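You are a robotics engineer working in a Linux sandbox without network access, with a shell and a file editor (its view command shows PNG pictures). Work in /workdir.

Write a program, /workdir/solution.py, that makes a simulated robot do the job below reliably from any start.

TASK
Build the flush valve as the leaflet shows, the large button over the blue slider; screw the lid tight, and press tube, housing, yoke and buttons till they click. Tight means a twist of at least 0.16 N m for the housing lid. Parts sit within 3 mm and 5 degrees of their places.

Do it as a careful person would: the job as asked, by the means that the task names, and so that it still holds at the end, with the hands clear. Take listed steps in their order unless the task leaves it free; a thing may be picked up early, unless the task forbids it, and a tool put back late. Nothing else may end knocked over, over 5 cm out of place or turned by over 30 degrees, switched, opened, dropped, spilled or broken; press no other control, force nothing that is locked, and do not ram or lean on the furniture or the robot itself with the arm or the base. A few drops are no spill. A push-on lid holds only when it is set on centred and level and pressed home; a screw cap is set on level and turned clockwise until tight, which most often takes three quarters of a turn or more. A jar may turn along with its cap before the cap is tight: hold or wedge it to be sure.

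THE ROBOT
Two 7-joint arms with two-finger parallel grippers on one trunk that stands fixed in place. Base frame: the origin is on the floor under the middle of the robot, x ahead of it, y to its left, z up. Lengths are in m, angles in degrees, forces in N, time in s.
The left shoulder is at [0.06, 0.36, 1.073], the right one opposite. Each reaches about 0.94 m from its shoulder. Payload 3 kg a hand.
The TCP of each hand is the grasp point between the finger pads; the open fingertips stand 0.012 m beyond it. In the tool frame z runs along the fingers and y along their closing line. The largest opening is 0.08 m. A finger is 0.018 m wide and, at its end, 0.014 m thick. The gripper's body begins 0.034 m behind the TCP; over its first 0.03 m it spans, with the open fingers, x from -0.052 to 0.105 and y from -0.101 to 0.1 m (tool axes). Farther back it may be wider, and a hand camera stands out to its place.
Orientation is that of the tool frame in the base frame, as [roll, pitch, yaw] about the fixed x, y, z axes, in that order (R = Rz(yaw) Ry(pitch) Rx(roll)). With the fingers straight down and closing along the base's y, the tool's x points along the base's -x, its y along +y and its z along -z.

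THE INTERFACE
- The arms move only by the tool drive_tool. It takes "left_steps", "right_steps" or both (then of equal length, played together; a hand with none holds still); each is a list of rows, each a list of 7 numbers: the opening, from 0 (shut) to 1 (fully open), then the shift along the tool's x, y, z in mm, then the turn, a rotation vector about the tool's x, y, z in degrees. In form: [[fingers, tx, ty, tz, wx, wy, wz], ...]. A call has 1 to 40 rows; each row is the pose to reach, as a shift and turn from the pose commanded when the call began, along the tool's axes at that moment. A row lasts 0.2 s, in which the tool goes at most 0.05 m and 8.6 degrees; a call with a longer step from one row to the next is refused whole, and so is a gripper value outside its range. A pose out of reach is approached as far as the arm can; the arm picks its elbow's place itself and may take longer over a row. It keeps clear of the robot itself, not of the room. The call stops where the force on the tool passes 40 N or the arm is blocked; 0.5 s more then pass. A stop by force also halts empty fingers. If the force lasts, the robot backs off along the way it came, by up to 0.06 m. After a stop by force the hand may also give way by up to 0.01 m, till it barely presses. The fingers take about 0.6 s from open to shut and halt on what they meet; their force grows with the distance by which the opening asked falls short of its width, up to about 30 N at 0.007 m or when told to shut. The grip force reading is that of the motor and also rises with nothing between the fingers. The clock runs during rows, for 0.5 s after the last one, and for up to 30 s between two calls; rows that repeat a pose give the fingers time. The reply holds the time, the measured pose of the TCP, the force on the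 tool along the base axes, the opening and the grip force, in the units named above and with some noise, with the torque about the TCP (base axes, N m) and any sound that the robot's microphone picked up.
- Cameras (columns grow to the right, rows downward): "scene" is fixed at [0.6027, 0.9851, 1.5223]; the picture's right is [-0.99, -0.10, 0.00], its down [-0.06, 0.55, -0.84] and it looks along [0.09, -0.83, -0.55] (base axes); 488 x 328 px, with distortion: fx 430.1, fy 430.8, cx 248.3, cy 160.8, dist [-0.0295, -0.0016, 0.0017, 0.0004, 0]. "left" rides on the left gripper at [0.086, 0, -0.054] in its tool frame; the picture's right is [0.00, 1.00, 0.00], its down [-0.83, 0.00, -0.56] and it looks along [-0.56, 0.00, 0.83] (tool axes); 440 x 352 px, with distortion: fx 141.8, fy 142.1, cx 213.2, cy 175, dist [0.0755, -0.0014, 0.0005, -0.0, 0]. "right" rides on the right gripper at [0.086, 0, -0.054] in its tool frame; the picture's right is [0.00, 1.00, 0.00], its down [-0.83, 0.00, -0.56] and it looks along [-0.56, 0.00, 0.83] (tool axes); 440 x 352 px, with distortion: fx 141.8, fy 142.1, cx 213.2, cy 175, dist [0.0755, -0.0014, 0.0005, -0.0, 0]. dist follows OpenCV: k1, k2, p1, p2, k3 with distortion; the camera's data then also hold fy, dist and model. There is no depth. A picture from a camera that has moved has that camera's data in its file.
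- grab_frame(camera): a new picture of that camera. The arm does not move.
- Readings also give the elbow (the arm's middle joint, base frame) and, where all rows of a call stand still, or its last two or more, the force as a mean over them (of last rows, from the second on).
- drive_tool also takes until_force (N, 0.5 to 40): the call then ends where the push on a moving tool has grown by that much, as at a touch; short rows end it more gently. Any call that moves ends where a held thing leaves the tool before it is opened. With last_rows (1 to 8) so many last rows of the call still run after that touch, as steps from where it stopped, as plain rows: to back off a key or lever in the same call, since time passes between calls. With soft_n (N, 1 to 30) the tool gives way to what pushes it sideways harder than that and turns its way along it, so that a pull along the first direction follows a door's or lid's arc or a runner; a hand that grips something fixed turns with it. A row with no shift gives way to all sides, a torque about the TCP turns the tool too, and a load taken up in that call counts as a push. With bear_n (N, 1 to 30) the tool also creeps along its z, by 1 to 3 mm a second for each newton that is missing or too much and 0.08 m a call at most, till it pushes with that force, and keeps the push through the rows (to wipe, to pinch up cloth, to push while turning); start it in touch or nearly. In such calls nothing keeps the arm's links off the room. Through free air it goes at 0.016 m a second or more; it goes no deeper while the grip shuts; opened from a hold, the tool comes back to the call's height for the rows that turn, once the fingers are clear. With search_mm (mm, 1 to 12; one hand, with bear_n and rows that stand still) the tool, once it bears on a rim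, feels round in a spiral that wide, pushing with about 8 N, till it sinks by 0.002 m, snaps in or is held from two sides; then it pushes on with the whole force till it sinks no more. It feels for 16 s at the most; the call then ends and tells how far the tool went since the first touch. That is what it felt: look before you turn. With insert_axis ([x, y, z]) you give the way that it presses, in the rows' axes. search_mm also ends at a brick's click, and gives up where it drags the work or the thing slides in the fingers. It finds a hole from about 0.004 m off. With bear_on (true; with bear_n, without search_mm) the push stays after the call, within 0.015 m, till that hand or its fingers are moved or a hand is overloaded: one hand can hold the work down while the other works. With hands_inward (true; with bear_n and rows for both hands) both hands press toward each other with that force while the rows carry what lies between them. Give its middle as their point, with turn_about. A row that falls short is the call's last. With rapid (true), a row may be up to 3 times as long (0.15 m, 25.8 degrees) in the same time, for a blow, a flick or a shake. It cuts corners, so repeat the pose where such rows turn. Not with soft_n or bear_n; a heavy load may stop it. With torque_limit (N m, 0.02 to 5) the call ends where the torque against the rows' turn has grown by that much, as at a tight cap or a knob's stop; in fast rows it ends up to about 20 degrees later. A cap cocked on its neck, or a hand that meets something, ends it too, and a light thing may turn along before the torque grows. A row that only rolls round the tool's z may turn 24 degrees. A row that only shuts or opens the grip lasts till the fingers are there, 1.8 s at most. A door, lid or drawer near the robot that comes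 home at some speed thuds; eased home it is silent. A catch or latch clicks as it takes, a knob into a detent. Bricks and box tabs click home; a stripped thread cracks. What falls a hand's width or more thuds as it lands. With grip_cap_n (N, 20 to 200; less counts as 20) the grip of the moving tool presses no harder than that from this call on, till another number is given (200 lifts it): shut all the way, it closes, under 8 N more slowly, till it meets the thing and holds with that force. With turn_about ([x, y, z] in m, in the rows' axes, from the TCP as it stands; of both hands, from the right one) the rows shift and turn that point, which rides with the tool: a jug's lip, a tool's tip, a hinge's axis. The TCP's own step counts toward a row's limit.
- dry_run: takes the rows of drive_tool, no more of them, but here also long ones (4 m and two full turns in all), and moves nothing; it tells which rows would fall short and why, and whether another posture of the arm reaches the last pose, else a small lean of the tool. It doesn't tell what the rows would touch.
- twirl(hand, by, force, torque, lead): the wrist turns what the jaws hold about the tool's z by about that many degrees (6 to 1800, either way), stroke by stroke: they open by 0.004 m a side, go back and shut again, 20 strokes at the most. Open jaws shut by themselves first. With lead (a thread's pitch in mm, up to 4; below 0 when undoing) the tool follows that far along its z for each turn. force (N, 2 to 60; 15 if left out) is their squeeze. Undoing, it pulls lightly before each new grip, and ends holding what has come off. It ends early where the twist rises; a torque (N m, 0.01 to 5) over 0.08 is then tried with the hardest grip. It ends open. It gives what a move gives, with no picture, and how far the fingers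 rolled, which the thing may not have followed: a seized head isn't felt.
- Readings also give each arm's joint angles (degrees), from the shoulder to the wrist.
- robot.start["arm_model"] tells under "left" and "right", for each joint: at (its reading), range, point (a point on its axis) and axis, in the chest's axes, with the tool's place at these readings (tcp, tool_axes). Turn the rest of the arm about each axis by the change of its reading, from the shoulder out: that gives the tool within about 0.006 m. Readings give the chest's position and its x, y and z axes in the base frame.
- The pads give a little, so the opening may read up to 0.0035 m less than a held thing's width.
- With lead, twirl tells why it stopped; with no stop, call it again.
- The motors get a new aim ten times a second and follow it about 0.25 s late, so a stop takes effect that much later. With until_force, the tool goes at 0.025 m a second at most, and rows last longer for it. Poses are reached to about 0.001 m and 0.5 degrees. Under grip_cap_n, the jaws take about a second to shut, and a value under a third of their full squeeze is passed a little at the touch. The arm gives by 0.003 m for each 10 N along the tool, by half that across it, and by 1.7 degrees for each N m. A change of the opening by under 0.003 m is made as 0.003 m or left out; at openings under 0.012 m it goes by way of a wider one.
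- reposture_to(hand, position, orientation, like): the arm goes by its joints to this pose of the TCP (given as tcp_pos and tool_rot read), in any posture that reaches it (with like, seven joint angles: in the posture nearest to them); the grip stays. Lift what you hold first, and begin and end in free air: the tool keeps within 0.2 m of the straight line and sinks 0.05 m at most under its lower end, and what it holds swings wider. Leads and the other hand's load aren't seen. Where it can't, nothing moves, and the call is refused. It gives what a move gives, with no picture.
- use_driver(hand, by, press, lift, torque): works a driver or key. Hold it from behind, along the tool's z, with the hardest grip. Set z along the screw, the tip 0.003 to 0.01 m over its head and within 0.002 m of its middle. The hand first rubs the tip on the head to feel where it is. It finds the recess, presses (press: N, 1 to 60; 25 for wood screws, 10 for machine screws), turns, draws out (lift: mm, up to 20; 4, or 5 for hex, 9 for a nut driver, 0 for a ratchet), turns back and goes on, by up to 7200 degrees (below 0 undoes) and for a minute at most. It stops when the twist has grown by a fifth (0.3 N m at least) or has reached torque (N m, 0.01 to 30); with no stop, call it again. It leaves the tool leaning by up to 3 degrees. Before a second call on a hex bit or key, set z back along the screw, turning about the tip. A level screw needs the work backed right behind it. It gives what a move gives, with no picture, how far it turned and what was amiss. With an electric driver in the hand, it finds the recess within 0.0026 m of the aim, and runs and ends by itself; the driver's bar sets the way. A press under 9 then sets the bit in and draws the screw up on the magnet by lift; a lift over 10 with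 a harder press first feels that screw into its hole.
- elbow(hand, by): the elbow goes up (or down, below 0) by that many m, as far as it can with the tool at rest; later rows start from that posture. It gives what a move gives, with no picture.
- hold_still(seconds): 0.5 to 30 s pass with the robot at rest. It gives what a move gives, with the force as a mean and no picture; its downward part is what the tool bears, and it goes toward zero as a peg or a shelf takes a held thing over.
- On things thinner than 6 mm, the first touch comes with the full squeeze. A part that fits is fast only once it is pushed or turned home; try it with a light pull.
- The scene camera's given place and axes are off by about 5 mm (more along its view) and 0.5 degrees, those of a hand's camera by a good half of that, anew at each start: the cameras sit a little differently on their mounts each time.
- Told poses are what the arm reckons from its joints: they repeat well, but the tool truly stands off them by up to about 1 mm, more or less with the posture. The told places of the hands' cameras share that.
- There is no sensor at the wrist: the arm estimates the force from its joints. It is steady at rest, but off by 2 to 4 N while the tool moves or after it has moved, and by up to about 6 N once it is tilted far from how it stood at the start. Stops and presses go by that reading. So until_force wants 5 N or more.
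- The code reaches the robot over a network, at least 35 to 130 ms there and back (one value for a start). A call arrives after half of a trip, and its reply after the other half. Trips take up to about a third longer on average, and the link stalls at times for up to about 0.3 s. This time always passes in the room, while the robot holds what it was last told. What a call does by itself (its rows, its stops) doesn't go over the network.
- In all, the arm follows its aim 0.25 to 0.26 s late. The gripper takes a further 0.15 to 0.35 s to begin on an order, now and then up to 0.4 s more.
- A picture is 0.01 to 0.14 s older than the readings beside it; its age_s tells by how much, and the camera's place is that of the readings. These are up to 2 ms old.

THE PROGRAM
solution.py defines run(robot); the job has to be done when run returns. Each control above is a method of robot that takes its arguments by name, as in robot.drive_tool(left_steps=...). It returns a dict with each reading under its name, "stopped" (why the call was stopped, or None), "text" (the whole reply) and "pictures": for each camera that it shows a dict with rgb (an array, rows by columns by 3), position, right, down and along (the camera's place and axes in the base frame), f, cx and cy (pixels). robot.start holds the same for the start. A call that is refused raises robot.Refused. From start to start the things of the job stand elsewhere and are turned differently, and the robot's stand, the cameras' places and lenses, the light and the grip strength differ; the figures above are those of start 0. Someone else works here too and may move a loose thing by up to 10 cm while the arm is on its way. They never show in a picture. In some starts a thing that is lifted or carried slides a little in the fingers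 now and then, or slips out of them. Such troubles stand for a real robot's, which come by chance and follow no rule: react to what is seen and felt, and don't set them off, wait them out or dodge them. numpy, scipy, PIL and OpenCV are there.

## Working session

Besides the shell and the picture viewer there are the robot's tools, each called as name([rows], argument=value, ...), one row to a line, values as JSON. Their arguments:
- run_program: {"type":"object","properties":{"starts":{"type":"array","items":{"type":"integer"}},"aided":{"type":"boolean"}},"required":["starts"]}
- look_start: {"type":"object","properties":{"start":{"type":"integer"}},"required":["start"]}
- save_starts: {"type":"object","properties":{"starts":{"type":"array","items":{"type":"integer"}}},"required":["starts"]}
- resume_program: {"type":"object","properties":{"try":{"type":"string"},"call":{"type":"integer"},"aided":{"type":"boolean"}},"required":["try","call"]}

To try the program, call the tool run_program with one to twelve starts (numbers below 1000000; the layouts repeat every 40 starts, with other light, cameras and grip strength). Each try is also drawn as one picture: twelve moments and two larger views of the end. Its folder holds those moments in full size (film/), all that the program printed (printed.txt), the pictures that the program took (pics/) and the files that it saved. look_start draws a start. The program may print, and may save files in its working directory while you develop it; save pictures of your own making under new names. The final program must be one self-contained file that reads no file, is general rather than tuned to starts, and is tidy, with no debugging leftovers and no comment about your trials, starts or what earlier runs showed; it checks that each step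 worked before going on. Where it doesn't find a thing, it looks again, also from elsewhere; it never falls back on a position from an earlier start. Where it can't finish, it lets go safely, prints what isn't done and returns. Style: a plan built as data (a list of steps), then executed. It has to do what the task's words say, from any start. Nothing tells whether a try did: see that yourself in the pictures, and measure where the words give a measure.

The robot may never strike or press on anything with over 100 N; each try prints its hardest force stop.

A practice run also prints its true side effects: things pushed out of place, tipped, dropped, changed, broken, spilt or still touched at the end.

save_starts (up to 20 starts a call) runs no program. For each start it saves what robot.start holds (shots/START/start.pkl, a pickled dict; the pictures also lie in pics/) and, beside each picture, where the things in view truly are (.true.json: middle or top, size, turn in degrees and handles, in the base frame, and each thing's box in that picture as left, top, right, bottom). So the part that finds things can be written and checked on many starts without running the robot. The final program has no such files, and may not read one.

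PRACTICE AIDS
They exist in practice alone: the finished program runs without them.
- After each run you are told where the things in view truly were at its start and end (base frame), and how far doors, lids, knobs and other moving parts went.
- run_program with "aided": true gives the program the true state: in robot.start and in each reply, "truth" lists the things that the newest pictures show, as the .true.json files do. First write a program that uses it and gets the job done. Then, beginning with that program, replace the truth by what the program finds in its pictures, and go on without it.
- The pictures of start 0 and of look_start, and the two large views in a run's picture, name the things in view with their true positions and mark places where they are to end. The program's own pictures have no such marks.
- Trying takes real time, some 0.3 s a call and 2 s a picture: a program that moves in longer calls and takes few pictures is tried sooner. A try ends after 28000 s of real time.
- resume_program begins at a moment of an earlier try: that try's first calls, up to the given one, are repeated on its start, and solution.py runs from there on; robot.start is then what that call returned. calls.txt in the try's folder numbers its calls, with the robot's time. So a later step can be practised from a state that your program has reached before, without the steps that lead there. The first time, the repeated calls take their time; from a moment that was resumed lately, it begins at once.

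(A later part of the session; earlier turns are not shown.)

```bash
cd /workdir && wc -l src/*.py && cat build.sh && cat src/a_head.py src/b_shapes.py
```

```text
   83 src/a_head.py
  152 src/b_shapes.py
  115 src/c_view.py
   54 src/d_find.py
  122 src/e_fit.py
  210 src/f_arm.py
  204 src/g_plan.py
  418 src/h_job.py
 1358 total
#!/bin/bash
cd /workdir
if [ "$1" = final ]; then cat src/[a-z]_*.py > solution.py; else cat src/[a-z]_*.py $1 rec.py > solution.py; fi
python3 -m py_compile solution.py && python3 -m pyflakes solution.py 2>/dev/null | head; wc -l solution.py
import copy
import itertools
from dataclasses import dataclass, field
from functools import cached_property

import cv2
import numpy as np
from scipy import ndimage
from scipy.linalg import block_diag
from scipy.spatial.transform import Rotation

MM = 1e-3
TABLE = 0.74
X, Y, Z = np.eye(3)


# ---------------------------------------------------------------- poses (4 x 4)

def frame(place=(0, 0, 0), axes=np.eye(3)):
    pose = np.eye(4)
    pose[:3, :3], pose[:3, 3] = axes, place
    return pose


def shift(x=0.0, y=0.0, z=0.0):
    return frame((x, y, z))


def spin(axis, degrees=1.0):
    return frame(axes=cv2.Rodrigues(np.radians(np.multiply(axis, degrees), dtype=float))[0])


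def inverse(pose):
    return frame(-pose[:3, :3].T @ pose[:3, 3], pose[:3, :3].T)


def apply(pose, points):
    return points @ pose[:3, :3].T + pose[:3, 3]


def turn_of(pose):
    return Rotation.from_matrix(pose[:3, :3]).as_rotvec(degrees=True)


def bearing(vector):
    return np.degrees(np.arctan2(vector[1], vector[0]))


def yaw_of(pose):
    return bearing(pose[:, 0])


def wrap(degrees, period=360):
    return (degrees + period / 2) % period - period / 2


def unit(vectors):
    return vectors / np.maximum(np.linalg.norm(vectors, axis=-1, keepdims=True), 1e-12)


def standing(x, y, yaw=0.0, z=TABLE):
    return shift(x, y, z) @ spin(Z, yaw)


def pointing_down(heading, lean=0.0):
    """Tool axes with the camera looking toward heading; a positive lean points the fingers that way too."""
    return spin(Z, heading) @ spin(Y, 180 - lean)


def heading_of(pose):
    return wrap(bearing(pose[:, 1]) - 90)


def at_height(pose, z):
    return shift(z=z - pose[2, 3]) @ pose


def distance(one, two):
    return np.linalg.norm(one[:3, 3] - two[:3, 3])


def tilt_of(pose):
    return np.degrees(np.arccos(np.clip(pose[2, 2], -1, 1)))


# ---------------------------------------------------------------- shapes

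class Solid:
    """An upright prism, given in mm: round (a diameter) or square-cut (two sides), maybe with a hole."""

    def __init__(self, stuff, low, high, outer, hole=None, at=(0, 0)):
        self.stuff, self.z = stuff, np.array([low, high]) * MM
        self.outer = np.atleast_1d(outer) * MM / 2
        self.hole = None if hole is None else np.atleast_1d(hole) * MM / 2
        self.at = np.array([*at, 0]) * MM

    @staticmethod
    def _crossing(half, origin, rays):
        if len(half) == 1:
            slant = rays[:, 0] ** 2 + rays[:, 1] ** 2
            middle = -(origin[..., 0] * rays[:, 0] + origin[..., 1] * rays[:, 1]) / slant
            square = middle ** 2 - (origin[..., 0] ** 2 + origin[..., 1] ** 2 - half[0] ** 2) / slant
            root = np.sign(square) * np.sqrt(np.abs(square))
            return middle - root, middle + root
        one, two = (-half - origin[..., :2]) / rays[:, :2], (half - origin[..., :2]) / rays[:, :2]
        near, far = np.minimum(one, two), np.maximum(one, two)
        return np.maximum(near[:, 0], near[:, 1]), np.minimum(far[:, 0], far[:, 1])

    def hit(self, origin, rays):
        """How far each ray goes till it meets the solid, and on which face: 0 end, 1 outside, 2 inside."""
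        origin = origin - self.at
        one, two = ((z - origin[..., 2]) / rays[:, 2] for z in self.z)
        enter, leave = self._crossing(self.outer, origin, rays)
        end = np.minimum(one, two)
        far, leave = np.maximum(end, enter), np.minimum(np.maximum(one, two), leave)
        face = (enter > end).astype(int)
        if self.hole is not None:
            enter, wall = self._crossing(self.hole, origin, rays)
            within = (enter < far) & (far < wall)
            far, face = np.where(within, wall, far), np.where(within, 2, face)
        return np.where((far < leave) & (far > 0), far, np.inf), face

    def outline(self, eye, step):
        """Points on the solid's edges and on its contours as seen from eye, with their directions."""
        lines, points, along = [], [], []
        for half in (self.outer, self.hole):
            if half is None:
                continue
            if len(half) == 1:
                angle = np.linspace(0, 2 * np.pi, max(8, int(2 * np.pi * half[0] / step)), endpoint=False)
                ring = np.stack([np.cos(angle), np.sin(angle), 0 * angle], 1)
                points += [ring * half[0] + Z * z for z in self.z]
                along += [np.cross(Z, ring)] * 2
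                away = eye[:2] - self.at[:2]
                corners = []
                if half is self.outer and np.hypot(*away) > half[0]:
                    angle = np.arctan2(away[1], away[0]) + np.array([-1, 1]) * np.arccos(half[0] / np.hypot(*away))
                    corners = np.stack([np.cos(angle), np.sin(angle)], 1) * half[0]
            else:
                corners = np.array([(-1, -1), (1, -1), (1, 1), (-1, 1)]) * half
                lines += [((*corners[k - 1], z), (*corners[k], z)) for k in range(4) for z in self.z]
            lines += [((*corner, self.z[0]), (*corner, self.z[1])) for corner in corners]
        for start, end in np.array(lines):
            count = int(np.linalg.norm(end - start) / step)
            points.append(start + np.outer((np.arange(count) + 1) / (count + 1), end - start))
            along.append(np.tile(unit(end - start), (count, 1)))
        return np.concatenate(points) + self.at, np.concatenate(along)

    @cached_property
    def points(self):
        return self.outline(10 * X, 2 * MM)[0]


STUFFS = ("table", "wood", "white", "chrome", "dark", "red", "yellow", "teal", "blue", "green", "paper", "hand")
STUFF = {name: index for index, name in enumerate(STUFFS)}

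SHAPES = {
    "seat": [Solid("white", 0, 9, 89), Solid("white", 9, 25.5, 56, 36), Solid("white", 25.5, 32.7, 74.5, 36),
             Solid("white", 32.7, 36, 68.5, 60),
             *(Solid("white", 32.7, 42.5, (5, 11.5), at=(29.2 * side, 0)) for side in (-1, 1)),
             *(Solid("white", 32.7, 42.5, (11.5, 5), at=(0, 29.2 * side)) for side in (-1, 1))],
    "seal": [Solid("red", 0, 3.3, 48, 20), Solid("red", 3.3, 15, 30, 20)],
    "tube": [Solid("dark", 0, 12, 18.5), Solid("dark", 12, 17.5, 32), Solid("dark", 17.5, 96, 23.5, 18.6)],
    "float": [Solid("yellow", 0, 33, 43.4, 25)],
    "housing": [Solid("white", 0, 77.5, 57.8, 53),
                *(Solid("white", 27, 43.7, (19, 21.8), (8.8, 8.8), at=(40.9 * side, 0)) for side in (-1, 1)),
                Solid("white", 77.5, 89.3, 50.7, 44.7)],
    "lid": [Solid("teal", 0, 12, 58.5, 52), Solid("teal", 12, 14.8, 58.5, 25.8)],
    "post": [Solid("dark", 0, 79.8, (7.7, 7.7))],
    "blue slider": [Solid("blue", 0, 23.6, (19.5, 25.8), (9, 9))],
    "green slider": [Solid("green", 0, 23.6, (19.5, 25.8), (9, 9))],
    "yoke": [*(Solid("white", 0, 8, (20, 21.8), (8.4, 8.4), at=(39.9 * side, 0)) for side in (-1, 1)),
             Solid("white", 8, 14, (99.8, 21.8)), Solid("chrome", 14, 17, (63.2, 36)),
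             Solid("chrome", 17, 24.8, (38.6, 36), (33, 30.2), at=(-12.3, 0)),
             Solid("chrome", 17, 24.8, (27.6, 36), (22.2, 30.2), at=(17.8, 0))],
    "large button": [Solid("chrome", 0, 17.7, (31.2, 28.2)),
                     *(Solid("blue", 17.7, 17.9, 8, at=(6 * side, 0)) for side in (-1, 1))],
    "small button": [Solid("chrome", 0, 17.7, (20, 28.2)), Solid("green", 17.7, 17.9, 8)],
    "stand": [Solid("wood", 0, 27.6, (170, 60.5))],
    "leaflet foot": [Solid("paper", 0, 1, (420, 60), at=(0, 30))],
    "leaflet": [Solid("paper", 0, min(1.45 * (back + 10), 270), (424, 10), at=(0, back + 5)) for back in range(0, 200, 10)],
}


def kind_of(name):
    return name.split(" #")[0]


@dataclass(eq=False)
class Body:
    """Parts that move as one, each with its place in the body."""
    parts: dict
    pose: np.ndarray

    def place(self, name):
        return self.pose @ self.parts[name]

    def scene(self):
        return [(SHAPES[kind_of(name)], self.place(name)) for name in self.parts]

    def points(self):
        return np.concatenate([apply(pose, solid.points) for solids, pose in self.scene() for solid in solids])


def single(name, pose):
    return Body({name: np.eye(4)}, pose)


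def top_of(*bodies):
    return max(body.points()[:, 2].max() for body in bodies)


def foot_of(body):
    return body.points()[:, 2].min()


def middle_of(body):
    points = body.points()
    return (points.min(0) + points.max(0)) / 2


def cast(scene, origin, rays):
    """Trace rays through a scene of (solids, pose) pairs and onto the table: distance, stuff, face, item."""
    with np.errstate(divide="ignore"):
        far = np.where(rays[:, 2] < 0, (TABLE - origin[..., 2]) / rays[:, 2], np.inf)
    stuff, face, item = np.zeros(len(rays), int), np.zeros(len(rays), int), np.full(len(rays), -1)
    for index, (solids, pose) in enumerate(scene):
        start, ways = apply(inverse(pose), origin), rays @ pose[:3, :3]
        ways = np.where(np.abs(ways) < 1e-6, 1e-6, ways)
        for solid in solids:
            met, side = solid.hit(start, ways)
            nearer = met < far
            far[nearer], face[nearer] = met[nearer], side[nearer]
            stuff[nearer], item[nearer] = STUFF[solid.stuff], index
    return far, stuff, face, item
```

```bash
cd /workdir && cat src/c_view.py src/d_find.py src/e_fit.py
```

```text
# ---------------------------------------------------------------- pictures

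# Colours are taken relative to the table's, which takes out the light and the camera's colour cast.
COLOURS = {"table": (0.85, 0.85, 0.85), "wood": (0.9, 0.81, 0.71), "white": (1.25, 1.43, 1.74),
           "chrome": (0.9, 1.05, 1.3), "dark": (0.45, 0.5, 0.6), "red": (1.1, 0.5, 0.5),
           "yellow": (1.62, 1.55, 0.76), "teal": (0.44, 1.03, 1.27), "blue": (0.51, 0.88, 1.72),
           "green": (0.62, 1.22, 0.83), "paper": (1.4, 1.55, 1.75), "hand": (0.4, 0.4, 0.5)}
TINTS = {"table": (0, 0.02), "wood": (0.12, -0.2), "white": (-0.12, 0.25), "red": (0.7, -0.35),
         "yellow": (0.07, -0.65), "teal": (-0.6, 0.55), "blue": (-0.3, 0.85), "green": (-0.55, -0.05)}
FACE_SHADES = np.array([1, 0.65, 0.4])
CHROMA = 2.0


def opponent(rgb):
    red, green, blue = np.moveaxis(np.asarray(rgb), -1, 0)
    return np.stack([(red + green + blue) / 3, CHROMA * (red - green), CHROMA * (blue - (red + green) / 2)], -1)


def fingers(width):
    """The fingers and the palm in the tool frame, a little enlarged: what hides things from the hand's camera."""
    half = width / MM / 2
    return [Solid("hand", -130, -31, (52, 212)),
            *(Solid("hand", low, high, (wide, thick), at=(0, side * (half + inner + thick / 2)))
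              for side in (-1, 1)
              for low, high, wide, inner, thick in ((-11, 14, 22, -1, 17), (-22, -6, 24, 1, 22), (-40, -16, 28, 3, 28)))]


class Camera:
    """What holds for all pictures of one hand's camera: its pose on the tool and the colour of the table in it."""

    def __init__(self, picture, tool):
        left, _, right = np.linalg.svd(np.array([picture["right"], picture["down"], picture["along"]]).T)
        self.mount, self.certainty, self.tables = inverse(tool) @ frame(picture["position"], left @ right), np.eye(6), []

    @property
    def table(self):
        return np.median(self.tables, 0)


class View:
    """One picture of a hand's camera; load is the scene of what the hand holds."""

    def __init__(self, picture, camera, tool, width, load=()):
        self.camera, self.tool, self.hand, self.load = camera, tool, (fingers(width), tool), load
        self.rgb = cv2.GaussianBlur(np.asarray(picture["rgb"], np.float32), (0, 0), 0.6)
        self.focus = np.array([picture["f"], picture.get("fy", picture["f"])])
        self.middle = np.array([picture["cx"], picture["cy"]])
        self.dist = np.array(picture.get("dist", np.zeros(5)), float)
        self.size = np.array(self.rgb.shape[1::-1])

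    @property
    def pose(self):
        return self.tool @ self.camera.mount

    @property
    def eye(self):
        return self.pose[:3, 3]

    def _distort(self, x, y):
        k1, k2, p1, p2, k3 = self.dist
        r2 = np.minimum(x * x + y * y, 9)
        gain = 1 + r2 * (k1 + r2 * (k2 + r2 * k3))
        return np.stack([x * gain + 2 * p1 * x * y + p2 * (r2 + 2 * x * x),
                         y * gain + 2 * p2 * x * y + p1 * (r2 + 2 * y * y)], -1)

    def project(self, points):
        seen = apply(inverse(self.pose), points)
        depth = np.maximum(seen[..., 2], 1e-3)
        return self._distort(seen[..., 0] / depth, seen[..., 1] / depth) * self.focus + self.middle

    def rays(self, pixels):
        flat = cv2.undistortPoints(((pixels - self.middle) / self.focus).reshape(-1, 1, 2), np.eye(3), self.dist)[:, 0]
        return unit(np.column_stack([flat, np.ones(len(flat))])) @ self.pose[:3, :3].T

    def inside(self, pixels, margin=2):
        return np.all((pixels > margin) & (pixels < self.size - 1 - margin), axis=-1)

    @staticmethod
    def sample(image, pixels, how=cv2.INTER_LINEAR):
        """Values of an image at a grid (rows by columns by 2) of pixels."""
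        return cv2.remap(image, pixels.astype(np.float32), None, how)

    def table_colour(self):
        """The commonest colour of the work area in this picture."""
        points = np.stack(np.meshgrid(np.arange(0.54, 0.85, 0.006), np.arange(-0.5, 0.35, 0.006), [TABLE]), -1)
        points = points.reshape(-1, 3)
        pixels = self.project(points)
        free = self.inside(pixels) & (cast([self.hand], self.eye, unit(points - self.eye))[3] < 0)
        colours = self.sample(self.rgb, pixels[free][None])[0] + 1
        level = colours.mean(1, keepdims=True)
        tints = colours / level
        tint = np.median(tints, 0)
        for reach in (0.1, 0.05, 0.03):
            tint = np.mean(tints[np.argsort(np.linalg.norm(tints - tint, axis=1))[:int(len(tints) * (0.4 + 4 * reach))]], 0)
        return tint * np.median(level)

    @cached_property
    def colours(self):
        return opponent((self.rgb + 1) / self.camera.table).astype(np.float32)

    @cached_property
    def shares(self):
        """For each stuff a map of the pixels that look like it; the map of "hand" marks those that the hand leaves free."""
        level, tint = self.colours[..., 0], self.colours[..., 1:] / self.colours[..., :1] / CHROMA
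        nearest = np.argmin([((tint - np.float32(each)) ** 2).sum(-1) for each in TINTS.values()], 0)
        looks = {name: nearest == index for index, name in enumerate(TINTS)}
        looks["chrome"] = looks["white"]
        looks["dark"] = looks["white"] & (level < 0.85) | (looks["table"] | looks["wood"]) & (level < 0.45)
        looks["paper"] = ~(looks["table"] & (tint[..., 1] < 0.08) | looks["wood"])
        pixels = np.stack(np.meshgrid(*map(np.arange, self.size)), -1)[::2, ::2]
        free = cast([self.hand, *self.load], self.eye, self.rays(pixels.reshape(-1, 2)))[3] < 0
        looks["hand"] = cv2.resize(free.reshape(pixels.shape[:2]).astype(np.uint8), tuple(self.size)) > 0
        return np.stack([looks[name] & looks["hand"] for name in STUFFS], -1) * np.uint8(255)


# ---------------------------------------------------------------- finding things

class Survey:
    """Several pictures merged into maps of the table, one for each height and stuff."""
    CELL = 2 * MM

    def __init__(self, views, low=(0.46, -0.66), high=(1.12, 0.5)):
        self.views, self.layers = views, {}
        self.grid = np.stack(np.meshgrid(*(np.arange(a, b, self.CELL) for a, b in zip(low, high)), [0]), -1)[:, :, 0]

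    def layer(self, stuff, level):
        """The share of the pictures that show this stuff at each place, level cells above the table."""
        if level not in self.layers:
            size, total = self.grid.shape[1::-1], 0
            points = cv2.resize(self.grid, (size[0] // 4, size[1] // 4)) + Z * (TABLE + level * self.CELL)
            for view in self.views:
                weight = np.maximum(unit(view.eye - points)[..., 2:], 0) ** 4
                pixels, weight = (cv2.resize(np.float32(each), size) for each in (view.project(points), weight))
                total = total + weight[..., None] * view.sample(view.shares, pixels)
            self.layers[level] = np.uint8(255 * (total / (total[..., [STUFF["hand"]]] + 2.5)) ** 2)
        return self.layers[level][..., stuff] / np.float32(255)

    def match(self, body):
        """How well each place looks like the top of a body (given at the origin), with nothing of its kind around it."""
        reach = int(np.abs(body.points()[:, :2]).max() / self.CELL) + 6
        across = np.arange(-reach, reach + 1) * self.CELL
        origins = np.stack(np.meshgrid(across, across, [TABLE + 1]), -1).reshape(-1, 3)
        far, stuff, _, item = (values.reshape(len(across), -1) for values in
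                               cast(body.scene(), origins, np.tile(-Z, (len(origins), 1))))
        level, solid = 2 * np.round((1 - far) / self.CELL / 2).astype(int), item >= 0
        main = np.bincount(stuff[solid]).argmax()
        gap, nearest = ndimage.distance_transform_edt(~ndimage.binary_fill_holes(solid), return_indices=True)

        def share(kind, mask, levels=level):
            return sum(cv2.filter2D(self.layer(kind, height), -1, np.float32(mask & (levels == height)))
                       for height in np.unique(levels[mask])) / mask.sum()

        score = share(main, solid & (stuff == main))
        for kind in set(stuff[solid]) - {main}:
            score *= 0.7 + 0.3 * share(kind, solid & (stuff == kind))
        return score - share(main, (gap > 1) & (gap < 5), level[tuple(nearest)])

    def find(self, parts, poses, room):
        """The best (score, body) for parts that lie like one of poses, at a place that the room leaves free."""
        free = room.height(self.grid) <= TABLE
        best = (-np.inf, None)
        for pose in poses:
            score = np.where(free, self.match(Body(parts, pose)), -1)
            cell = np.unravel_index(score.argmax(), score.shape)
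            if score[cell] > best[0]:
                best = (score[cell], Body(parts, frame(self.grid[cell]) @ pose))
        return best


# ---------------------------------------------------------------- measuring by edges

MOUNT = (0.003, 0.003, 0.005, 0.008, 0.008, 0.008)


@dataclass
class Gauge:
    """A body to be measured. slack: how far it may shift (mm) along and turn (degrees) about the axes of pivot."""
    body: Body
    slack: tuple = (10, 10, 0, 0, 0, 10)
    pivot: np.ndarray = None
    support: dict = field(default_factory=dict)
    score: float = 0.0

    def __post_init__(self):
        self.slack = np.multiply(self.slack, [MM] * 3 + [np.radians(1)] * 3)
        self.pivot = frame(self.body.pose[:3, 3]) if self.pivot is None else self.pivot


def visible_edges(view, solids, pose, scene):
    """Edge points of a part that the view shows, their normals in the picture and the colour step to expect."""
    away = np.linalg.norm(apply(pose, Z * solids[-1].z[1]) - view.eye)
    step = np.clip(2.5 * away / view.focus[0], 1.5 * MM, 4 * MM)
    outlines = [solid.outline(apply(inverse(pose), view.eye), step) for solid in solids]
    points = apply(pose, np.concatenate([each[0] for each in outlines]))
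    along = np.concatenate([each[1] for each in outlines]) @ pose[:3, :3].T
    pixels = view.project(points)
    keep = view.inside(pixels, 4)
    offset = points[keep] - view.eye
    keep[keep] = cast(scene, view.eye, unit(offset))[0] > np.linalg.norm(offset, axis=1) - 0.3 * MM
    if not keep.any():
        return None
    points, pixels = points[keep], pixels[keep]
    tangent = view.project(points + along[keep] * step) - pixels
    normal = unit(tangent)[:, ::-1] * (1, -1)
    _, stuff, face, _ = (values.reshape(2, -1) for values in
                         cast(scene, view.eye, view.rays(pixels + normal * [[[0.7]], [[-0.7]]])))
    colour = opponent([COLOURS[name] for name in STUFFS])[stuff] * FACE_SHADES[face][..., None]
    change = colour[0] - colour[1]
    mirror = ((stuff == STUFF["chrome"]) & (face > 0)).any(0)
    vague = (stuff[0] == stuff[1]) & ((face[0] == 2) == (face[1] == 2)) | mirror
    change[vague | (np.linalg.norm(change, axis=1) < 0.15)] = 0
    weight = np.minimum(np.linalg.norm(tangent, axis=1) / 2, 1) * np.where(vague, 0.5, 1) * np.where(mirror, 0.5, 1)
    keep = (stuff != STUFF["hand"]).all(0)
    return tuple(each[keep] for each in (points, normal, unit(change), weight)) if keep.any() else None


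def seek_edges(view, points, normal, change, reach):
    """How far off, in pixels along the normals, the picture shows these edges, and how clearly (0 to 1)."""
    steps = np.arange(-reach - 1, reach + 1.01, 0.25)
    line = view.project(points)[:, None] + normal[:, None] * steps[:, None]
    side = (normal[:, ::-1] * (1, -1))[:, None]
    profile = sum(view.sample(view.colours, line + k * side, cv2.INTER_CUBIC) for k in (-0.8, 0, 0.8)) / 3
    slope, steps = profile[:, 4:] - profile[:, :-4], steps[2:-2]
    strength = np.where(change.any(1)[:, None], np.einsum("nsc,nc->ns", slope, change), np.linalg.norm(slope, axis=2))
    before, here, after = strength[:, :-2], strength[:, 1:-1], strength[:, 2:]
    peaks = np.where((here >= before) & (here > after), np.maximum(here, 0), 0)
    pick = np.arange(len(points)), (np.sqrt(peaks) * np.exp(-(steps[1:-1] / reach) ** 2)).argmax(1)
    bend = np.minimum(before[pick] - 2 * here[pick] + after[pick], -1e-9)
    offset = steps[1:-1][pick[1]] + 0.25 * np.clip((before[pick] - after[pick]) / bend / 2, -1, 1)
    return offset, np.clip((peaks[pick] - 0.02) / 0.1, 0, 1)


def near_sight(view, pose, scene):
    """The items of a scene that may stand before or right behind a part at pose."""
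    way = unit(pose[:3, 3] - view.eye)
    return [item for item in scene if np.linalg.norm(np.cross(item[1][:3, 3] - view.eye, way)) < 0.13]


def edge_equations(views, gauges, others, cameras, reach):
    """Rows of: how an edge point moves with each unknown, how far off it is, and its weight. Sets the supports."""
    scene = [item for gauge in gauges for item in gauge.body.scene()] + list(others)
    rows = [np.zeros((0, 6 * (len(gauges) + len(cameras)) + 2))]
    for index, gauge in enumerate(gauges):
        counts = np.zeros((len(gauge.body.parts), 2)) + (0, 3)
        for count, (solids, pose) in zip(counts, gauge.body.scene()):
            for view in views:
                edges = visible_edges(view, solids, pose, [*near_sight(view, pose, scene), *view.load, view.hand])
                if edges is None:
                    continue
                points, normal, change, weight = edges
                offset, clear = seek_edges(view, points, normal, change, reach)
                count += weight @ ((np.abs(offset) < 0.9) & (clear > 0.2)), weight.sum()
                flow = (view.project(points + np.eye(3)[:, None] * 1e-5) - view.project(points)) * 1e5
                pull = np.einsum("knc,nc->nk", flow, normal)
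                slopes = np.zeros((len(points), len(gauges) + len(cameras), 2, 3))
                slopes[:, index] = np.stack([pull, np.cross(points - gauge.pivot[:3, 3], pull)], 1) @ gauge.pivot[:3, :3]
                if cameras:
                    slopes[:, len(gauges) + cameras.index(view.camera)] = \
                        -np.stack([pull, np.cross(points - view.eye, pull)], 1) @ view.pose[:3, :3]
                rows.append(np.column_stack([slopes.reshape(len(points), -1), offset, weight * clear]))
        gauge.support = dict(zip(gauge.body.parts, counts[:, 0] / counts[:, 1]))
        gauge.score = counts[:, 0].sum() / counts[:, 1].sum()
    return np.concatenate(rows)


def fit(views, gauges, others=(), calibrate=False, reaches=(5, 4, 3, 2, 2, 1.5, 1.5)):
    """Move the bodies, and if asked the cameras on their mounts, till the edges lie where the views show them.

    Each gauge is left with the share of the visible edges that were found: support by parts, score in all."""
    cameras = list(dict.fromkeys(view.camera for view in views)) if calibrate else []
    slack = np.ravel([gauge.slack for gauge in gauges] + [MOUNT] * len(cameras))
    prior = block_diag(np.eye(6 * len(gauges)), *(camera.certainty for camera in cameras))
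    moved = np.zeros(len(slack))
    for reach in reaches:
        rows = edge_equations(views, gauges, others, cameras, reach)
        slopes, offset, weight, step = rows[:, :-2] * slack, rows[:, -2], rows[:, -1], np.zeros(len(slack))
        for scale in (reach / 2, reach / 3, reach / 4, reach / 4):
            weighted = slopes.T * weight / (1 + ((offset - slopes @ step) / scale) ** 2)
            doubt = np.linalg.inv(weighted @ slopes + prior)
            step = doubt @ (weighted @ offset - prior @ moved)
        moved += step
        changes = [frame(slide) @ spin(np.degrees(twist)) for slide, twist in (step * slack).reshape(-1, 2, 3)]
        for gauge, change in zip(gauges, changes):
            gauge.body.pose = gauge.pivot @ change @ inverse(gauge.pivot) @ gauge.body.pose
            gauge.pivot = gauge.pivot @ frame(change[:3, 3])
        for camera, change in zip(cameras, changes[len(gauges):]):
            camera.mount = camera.mount @ change
    for index, camera in enumerate(cameras, len(gauges)):
        camera.certainty = 0.7 * np.linalg.inv(doubt[6 * index:6 * index + 6, 6 * index:6 * index + 6])
```

```bash
cd /workdir && cat src/f_arm.py src/g_plan.py
```

```text
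# ---------------------------------------------------------------- room to move

class Room:
    """Height maps of some bodies, grown by several margins."""
    CELL, CORNER, SIZE = 2 * MM, np.array([0.2, -0.8]), np.array([550, 750])
    MARGINS = np.array([0, 4, 8, 14]) * MM

    def __init__(self, bodies):
        heights = np.zeros(self.SIZE[::-1], np.float32)
        outlines = [apply(pose, solid.points) for body in bodies for solids, pose in body.scene() for solid in solids]
        for points in sorted(outlines, key=lambda each: each[:, 2].max()):
            cv2.fillConvexPoly(heights, cv2.convexHull(self.cells(points)), float(points[:, 2].max()))
        sides = 2 * np.round(self.MARGINS / self.CELL).astype(int) + 1
        self.grown = [cv2.dilate(heights, cv2.getStructuringElement(cv2.MORPH_ELLIPSE, (side, side))) + margin
                      for side, margin in zip(sides, self.MARGINS)]

    def cells(self, points):
        return np.clip(np.round((points[..., :2] - self.CORNER) / self.CELL), 0, self.SIZE - 1).astype(np.int32)

    def height(self, points):
        cells = self.cells(points)
        return self.grown[0][cells[..., 1], cells[..., 0]]

    def tightness(self, points):
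        """How many of the margins the points reach into: 0 in free air, 4 in touch with a body or the table."""
        if points[:, 2].min() < TABLE + MM:
            return len(self.MARGINS)
        columns, rows = self.cells(points).T
        return sum(bool((heights[rows, columns] > points[:, 2]).any()) for heights in self.grown)


def block(xs, ys, zs):
    """Points on the faces of a box that is given in mm."""
    lines = [np.linspace(*ends, int((ends[1] - ends[0]) / step) + 2) for ends, step in zip((xs, ys, zs), (5, 5, 9))]
    grid = np.stack(np.meshgrid(*lines, indexing="ij"), -1)
    return np.concatenate([face.reshape(-1, 3) for face in (grid[[0, -1]], grid[:, [0, -1]], grid[:, :, -1])]) * MM


GRIPPER = np.concatenate([block((-26, 26), (-104, 104), (-60, -34)), block((-32, 32), (-104, 104), (-126, -60)),
                          block((-53, -27), (-17, 17), (-85, -45)), block((72, 111), (-16, 16), (-88, -49)),
                          block((30, 100), (-16, 16), (-110, -75)), block((-46, 46), (-46, 90), (-157, -110))])
FINGER = np.concatenate([block((-9, 9), (0, 15), (0, 12)), block((-10, 10), (0, 20), (-14, 0)),
                         block((-11, 11), (0, 27), (-34, -14))])
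WRIST = np.concatenate([block((-30, 140), (-45, 45), (-160, -157)), Solid("hand", -265, -157, 104).points[::4],
                        Solid("hand", -265, -157, 140, at=(88, 0)).points[::4]])


# ---------------------------------------------------------------- the arms

class Mishap(Exception):
    """Something went otherwise than planned."""


class Lost(Mishap):
    """A part is not where it was thought to be."""

    def __init__(self, part, why="is not where it was"):
        super().__init__(f"the {part} {why}")
        self.part = part


class Hand:
    """One arm with its gripper and camera. load is the body that it holds, with its pose in the tool frame."""
    WIDEST, SWING = 0.08, 148

    def __init__(self, robot, side):
        self.robot, self.side = robot, side
        self.sign = 1 if side == "left" else -1
        self.shoulder = np.add(robot.start["chest position"], robot.start["arm_model"][side]["point"][0])
        self.opening, self.load, self.clicks = self.WIDEST, None, 0
        self.read(robot.start)
        self.camera = Camera(robot.start["pictures"][side], self.pose)

    def read(self, reply):
        axes = Rotation.from_euler("xyz", reply[f"{self.side}_tool_rot"], degrees=True).as_matrix()
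        self.pose, self.width = frame(reply[f"{self.side}_tcp_pos"], axes), reply[f"{self.side}_grip_width"]
        self.joints, self.stopped = reply[f"{self.side}_joint angles"], reply["stopped"]
        self.clicks += sum(line.count("snap") for line in reply["text"].splitlines() if line.startswith("heard"))

    def order(self, control, **arguments):
        try:
            self.read(getattr(self.robot, control)(**arguments))
        except self.robot.Refused as refusal:
            raise Mishap(f"the {self.side} arm refused a move: {refusal}") from None
        if self.load and self.empty:
            raise Lost(*self.load.parts, "has slipped out of the fingers")

    @property
    def empty(self):
        return self.width < 3 * MM or "left the tool" in (self.stopped or "")

    def carried(self):
        return Body(self.load.parts, self.pose @ self.load.pose)

    def look(self):
        picture = self.robot.grab_frame(camera=self.side)["pictures"][self.side]
        return View(picture, self.camera, self.pose, self.width, self.carried().scene() if self.load else ())

    def outward(self, pose):
        """The level direction from the shoulder to the wrist."""
        return unit((apply(pose, -0.207 * Z) - self.shoulder) * (1, 1, 0))

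    def wrist(self, pose):
        """The tool's frame, turned so that its x points to the side on which the forearm joins."""
        return pose @ spin(Z, bearing((0.58 * Z - self.outward(pose)) @ pose[:3, :3]))

    def swing(self, pose):
        """How far the last joint is from the middle of its range, anticlockwise as seen from above."""
        return wrap(yaw_of(inverse(pose) @ self.wrist(pose)) + 45 * self.sign)

    def spare_reach(self, pose):
        return 0.712 - np.linalg.norm(apply(self.wrist(pose), np.array([0.088, 0, -0.207])) - self.shoulder)

    def reaches(self, pose):
        return self.spare_reach(pose) > 0 and abs(self.swing(pose)) <= self.SWING

    def within_reach(self, pose):
        """The pose, drawn toward the shoulder as far as it takes."""
        while self.spare_reach(pose) < -2 * MM:
            pose = frame(-2 * MM * self.outward(pose)) @ pose
        return pose

    def bulk(self, pose, opening):
        """Points on the gripper and the wrist, were the tool at pose."""
        finger = FINGER + Y * opening / 2
        return np.vstack([apply(pose, np.vstack([GRIPPER, finger, finger * (1, -1, 1)])), apply(self.wrist(pose), WRIST)])

    def sag(self):
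        """How far the load can slide down in the fingers without leaving them."""
        return min(top_of(self.carried()) - self.pose[2, 3] + 0.012, 0.03) if self.load else 0.0

    def sweeps(self, pose):
        """Points on the hand as it is now and on its load, were the tool at pose."""
        load = apply(pose, self.load.points()[::2]) - Z * self.sag() if self.load else np.zeros((0, 3))
        return np.vstack([self.bulk(pose, max(self.width, self.opening)), load])

    def route(self, start, goal, pace=0.035):
        """Poses a row apart from start to goal, turning the way that the last joint allows."""
        headings = [bearing(self.outward(pose)) - 45 * self.sign + self.swing(pose) for pose in (start, goal)]
        tilts = [frame(axes=(spin(Z, -heading) @ pose)[:3, :3]) for heading, pose in zip(headings, (start, goal))]
        turn, tip = headings[1] - headings[0], turn_of(inverse(tilts[0]) @ tilts[1])
        count = int(max(distance(start, goal) / pace, (abs(turn) + np.linalg.norm(tip)) / 7.5)) + 1
        return [self.within_reach(frame(start[:3, 3] + share * (goal - start)[:3, 3]) @ spin(Z, headings[0] + share * turn)
                                  @ tilts[0] @ spin(tip, share)) for share in np.arange(1, count) / count] + [goal]

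    def send(self, rows, **options):
        rows = [[float(value) for value in (self.opening / self.WIDEST, *row)] for row in rows]
        self.order("drive_tool", **{f"{self.side}_steps": rows}, **options)

    def drive(self, poses, **options):
        """Go through poses, in as many calls as it takes, unless a call is stopped or the arm falls behind."""
        while poses and distance(self.pose, poses[0]) < 0.049 and np.linalg.norm(turn_of(inverse(self.pose) @ poses[0])) < 8.5:
            steps = [inverse(self.pose) @ pose for pose in poses[:40]]
            rows = [np.concatenate([step[:3, 3] / MM, turn_of(step)]) for step in steps]
            rows = list(itertools.takewhile(lambda row: np.linalg.norm(row[3:]) < 130, rows))
            self.send(rows, **options)
            poses = [] if self.stopped else poses[len(rows):]

    def go(self, *goals, pace=0.035):
        """Go straight from one goal to the next, and come to rest at the last."""
        def away():
            return max(distance(self.pose, goals[-1]) / MM, np.linalg.norm(turn_of(inverse(self.pose) @ goals[-1])))

        for _ in range(3):
            legs = zip((self.pose, *goals), goals)
            self.drive([pose for start, goal in legs for pose in (*self.route(start, goal, pace), goal)] + [goals[-1]])
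            if away() < 3 or self.stopped:
                break
            goals = goals[-2:] if away() > 10 else goals[-1:]
        if away() > 6:
            raise Mishap(f"the {self.side} arm did not arrive ({self.stopped})")

    def aim(self, goal):
        """Go to a goal close by, and again if the tool ends beside it."""
        self.go(goal, pace=0.01)
        for _ in range(3):
            if np.linalg.norm((self.pose - goal)[:2, 3]) > 0.35 * MM:
                self.go(shift(-1.5 * MM, 4 * MM, 5 * MM) @ goal, goal, pace=0.01)

    def rise(self, by, pace=0.02):
        self.go(shift(z=by) @ self.pose, pace=pace)

    def lower(self, z, force, pace=2 * MM):
        """Go slowly down to a height, or till something bears the tool with that force."""
        goal, clicks = at_height(self.pose, z), self.clicks
        while self.pose[2, 3] > z + MM and self.clicks == clicks:
            before = self.pose[2, 3]
            self.drive(self.route(self.pose, goal, pace), until_force=force)
            if self.pose[2, 3] > before - 1.5 * MM:
                break

    def search(self, force, width):
        """Feel round for a hole below the held part."""
        self.send([np.zeros(6)] * 6, bear_n=force, search_mm=width, insert_axis=(-self.pose[2, :3]).tolist())

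    def roll(self, by, pace=22, **options):
        """Turn about the tool's axis; seen from above, a positive turn is clockwise."""
        count = int(abs(by) / pace) + 1
        self.send([[0, 0, 0, 0, 0, by * min(row / count, 1)] for row in range(1, count + 3)], **options)

    def raise_elbow(self):
        """An elbow that has sunk to one side takes from the range of the last joint."""
        if abs(self.joints[6] + 45 - self.sign * self.swing(self.pose)) > 15:
            self.order("elbow", hand=self.side, by=0.15)

    def grip(self, opening):
        self.opening = min(opening, self.WIDEST)
        self.send([np.zeros(6)])


# ---------------------------------------------------------------- what is where, and how to move it

@dataclass(frozen=True)
class Handling:
    """How a part is taken. Heights and widths are in mm, turns in degrees."""
    height: float           # of the TCP over the part's foot
    every: int = 90         # the jaws fit after each such turn about the part's axis
    alike: int = 180        # the part is the same after such a turn
    squeeze: float = 0      # the opening that holds it
    lies: tuple = ()        # how else it can lie on the table: tipped that far, after such a turn about its axis


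@dataclass(frozen=True)
class Fitting:
    """Where a part goes. Lengths are in mm."""
    part: str
    on: str                 # the part that it is placed by
    place: tuple            # x and z of its foot from the foot of that one
    mouth: float            # this far over its place it enters
    press: float = 0        # the force (N) that makes it click
    tips: float = 0         # the opening at which the fingertips fit on its top
    drop: float = 0         # this far over its place it is let go, to slide home on its guide

    @property
    def pose(self):
        return shift(self.place[0] * MM, 0, self.place[1] * MM)


@dataclass
class Move:
    """A way for a hand to bring a part to a target; hold is the part's pose in the tool frame."""
    cost: float
    hand: Hand
    hold: np.ndarray
    target: np.ndarray


ROUND = 15
SIDE, END, BACK = (90, 0), (90, 90), (180, 0)
HANDLING = {
    "seal": Handling(18.5, ROUND, ROUND, squeeze=25, lies=(BACK,)),
    "tube": Handling(79, ROUND, ROUND, lies=((93, 0),)),
    "float": Handling(30, ROUND, ROUND, lies=(SIDE,)),
    "housing": Handling(72, ROUND, lies=(SIDE, (90, -20), (90, 20), BACK)),
    "lid": Handling(15, ROUND, ROUND, lies=(SIDE, BACK)),
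    "post": Handling(70, alike=90, lies=(SIDE,)),
    "blue slider": Handling(24, lies=(SIDE, END)),
    "green slider": Handling(24, lies=(SIDE, END)),
    "yoke": Handling(17, 180, 360, lies=((63, 0), (63, 180), BACK)),
    "large button": Handling(22.5, lies=(SIDE, END, BACK)),
    "small button": Handling(22.5, lies=(SIDE, END, BACK)),
}
LEANS = (0, -8, 8, -16, 16, -24, 24, -32, 32, -45, 45)
TIGHTNESS_COSTS = (0, 0.5, 2, 8, np.inf)
DETOUR = 3
PLAY = 7 * MM


def handling_of(name):
    return HANDLING[kind_of(name)]


def is_round(name):
    return kind_of(name) in HANDLING and handling_of(name).alike == ROUND


def resting_poses(name):
    """The ways in which a part can lie on the table, with its middle over the origin."""
    for tip, turn in ((0, 0), *handling_of(name).lies):
        pose = spin(X, tip) @ spin(Z, turn)
        points = single(name, pose).points()
        x, y, _ = (points.min(0) + points.max(0)) / 2
        yield shift(-x, -y, TABLE - points[:, 2].min()) @ pose


def width_in(name, hold):
    """How wide a part is between the finger pads."""
    points = single(name, hold).points()
    between = (np.abs(points[:, 0]) < 10 * MM) & (points[:, 2] < 12 * MM)
    return 2 * np.abs(points[between, 1]).max() if between.any() else Hand.WIDEST


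def cheapest(moves):
    return min((move for move in moves if move and move.cost < np.inf), key=lambda move: move.cost, default=None)


class Planner:
    """Weighs the ways in which a hand can move a part through a room. Targets are (extra cost, pose) pairs."""

    def __init__(self, hand, name, room):
        self.hand, self.name, self.room, self.known = hand, name, room, {}

    def crowding(self, tool, opening):
        key = tuple(np.round(np.append(tool, opening), 3))
            able = self.hand.reaches(tool) and tool[2, 2] < -0.65
            self.known[key] = TIGHTNESS_COSTS[self.room.tightness(self.hand.bulk(tool, opening))] if able else np.inf

    def grips(self, pose, lean):
        """Tool poses that take the part with level jaws."""
        handling = handling_of(self.name)
        for turn in range(0, 360, handling.every):
            jaws = pose @ spin(Z, turn)
            if abs(jaws[2, 1]) < 0.2:
                tool = frame(apply(pose, Z * handling.height * MM)) @ pointing_down(heading_of(jaws), lean)
                yield shift(z=max(0, TABLE + 2 * MM - apply(tool, FINGER)[:, 2].min())) @ tool

    def placing(self, tool, hold, targets, cost=0.0):
        """The cheapest move with the part in hand."""
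        opening, moves = width_in(self.name, hold) + PLAY, []
        for extra, target in targets:
            goal = target @ inverse(hold)
            turn = abs(self.hand.swing(goal) - self.hand.swing(tool))
            moves.append(Move(cost + extra + self.crowding(goal, opening) / 8 + turn / 360, self.hand, hold, target))
        return cheapest(moves)

    def moving(self, pose, targets):
        """The cheapest move of the part from pose."""
        best = None
        for lean in LEANS:
            for tool in self.grips(pose, lean):
                hold, cost, limit = inverse(tool) @ pose, (abs(lean) / 16) ** 1.5, best.cost if best else np.inf
                width = width_in(self.name, hold)
                if cost < limit and width < Hand.WIDEST - PLAY:
                    cost += self.crowding(tool, width + 2 * PLAY)
                    if cost < limit:
                        best = cheapest([best, self.placing(tool, hold, targets, cost)])
        return best


class Bench:
    """The bodies on the table."""

    def __init__(self):
        self.bodies = []

    def body_of(self, name):
        return next(body for body in self.bodies if name in body.parts)

    @property
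    def valve(self):
        return self.body_of("seat")

    def pose_of(self, name):
        return self.body_of(name).place(name)

    def without(self, *names):
        return [Body({name: place for name, place in body.parts.items() if name not in names}, body.pose)
                for body in self.bodies]

    def detach(self, name):
        body = self.body_of(name)
        part = single(name, body.pose @ body.parts.pop(name))
        self.bodies = [each for each in self.bodies if each.parts]
        return part

    def attach(self, name, on, place):
        self.detach(name)
        self.valve.parts[name] = self.valve.parts[on] @ place

    def measure(self, views, gauges, **options):
        names = [name for gauge in gauges for name in gauge.body.parts]
        fit(views, gauges, [item for body in self.without("leaflet", *names) for item in body.scene()], **options)

    def best_fit(self, views, gauges, **options):
        """Measure one body from several guesses; the gauge that ends best."""
        for gauge in gauges:
            self.measure(views, [gauge], **options)
        return max(gauges, key=lambda gauge: gauge.score, default=None)

    def targets(self, step):
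        """Where a part may be let go on the valve."""
        alike, place = handling_of(step.part).alike, self.pose_of(step.on) @ step.pose @ shift(z=step.drop * MM)
        return [(float(turn == alike == 180), place @ spin(Z, turn)) for turn in range(0, 360, alike)]

    def place_for(self, step, pose):
        """Of the places that a part may have on the valve, the one that is turned most like pose."""
        alike, place = handling_of(step.part).alike, self.pose_of(step.on) @ step.pose
        return place @ spin(Z, alike * round(yaw_of(inverse(place) @ pose) / alike))

    def in_place(self, step):
        pose = self.pose_of(step.part)
        off = inverse(self.place_for(step, pose)) @ pose
        return np.linalg.norm(off[:3, 3]) < 2.7 * MM and tilt_of(off) < 4 and (is_round(step.part) or abs(yaw_of(off)) < 8)

    def free_spot(self, part, hands, also=()):
        """Targets on the table, near a part, with room all round and in reach of the hands."""
        room = Room([*self.without(*part.parts), *also])
        grid = np.stack(np.meshgrid(np.arange(0.4, 1, 0.01), np.arange(-0.7, 0.5, 0.01), [TABLE]), -1)[:, :, 0]
        low, tall = (ndimage.distance_transform_edt(room.height(grid) <= TABLE + height) * 0.01 for height in (0, 0.05))
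        radius = np.linalg.norm(Body(part.parts, np.eye(4)).points()[:, :2], axis=1).max()
        cost = (np.maximum(radius + 0.045 - low, 0) / 0.01 + np.maximum(0.125 - tall, 0) / 0.03
                + np.linalg.norm(grid - part.pose[:3, 3], axis=-1) / 0.3)
        for hand in hands:
            cost[np.linalg.norm((grid - hand.shoulder)[..., :2], axis=-1) > 0.78] = np.inf
        cost[(grid[..., 0] < 0.53 + radius) | (np.abs(grid[..., 1]) > 0.5) | (low < radius + 0.015)] = np.inf
        x, y, _ = grid[np.unravel_index(cost.argmin(), cost.shape)]
        return [(DETOUR + cost.min(), standing(x, y, yaw)) for yaw in range(0, 360, ROUND)]

    def move(self, hand, name, targets):
        return Planner(hand, name, Room(self.without(name))).moving(self.pose_of(name), targets)
```

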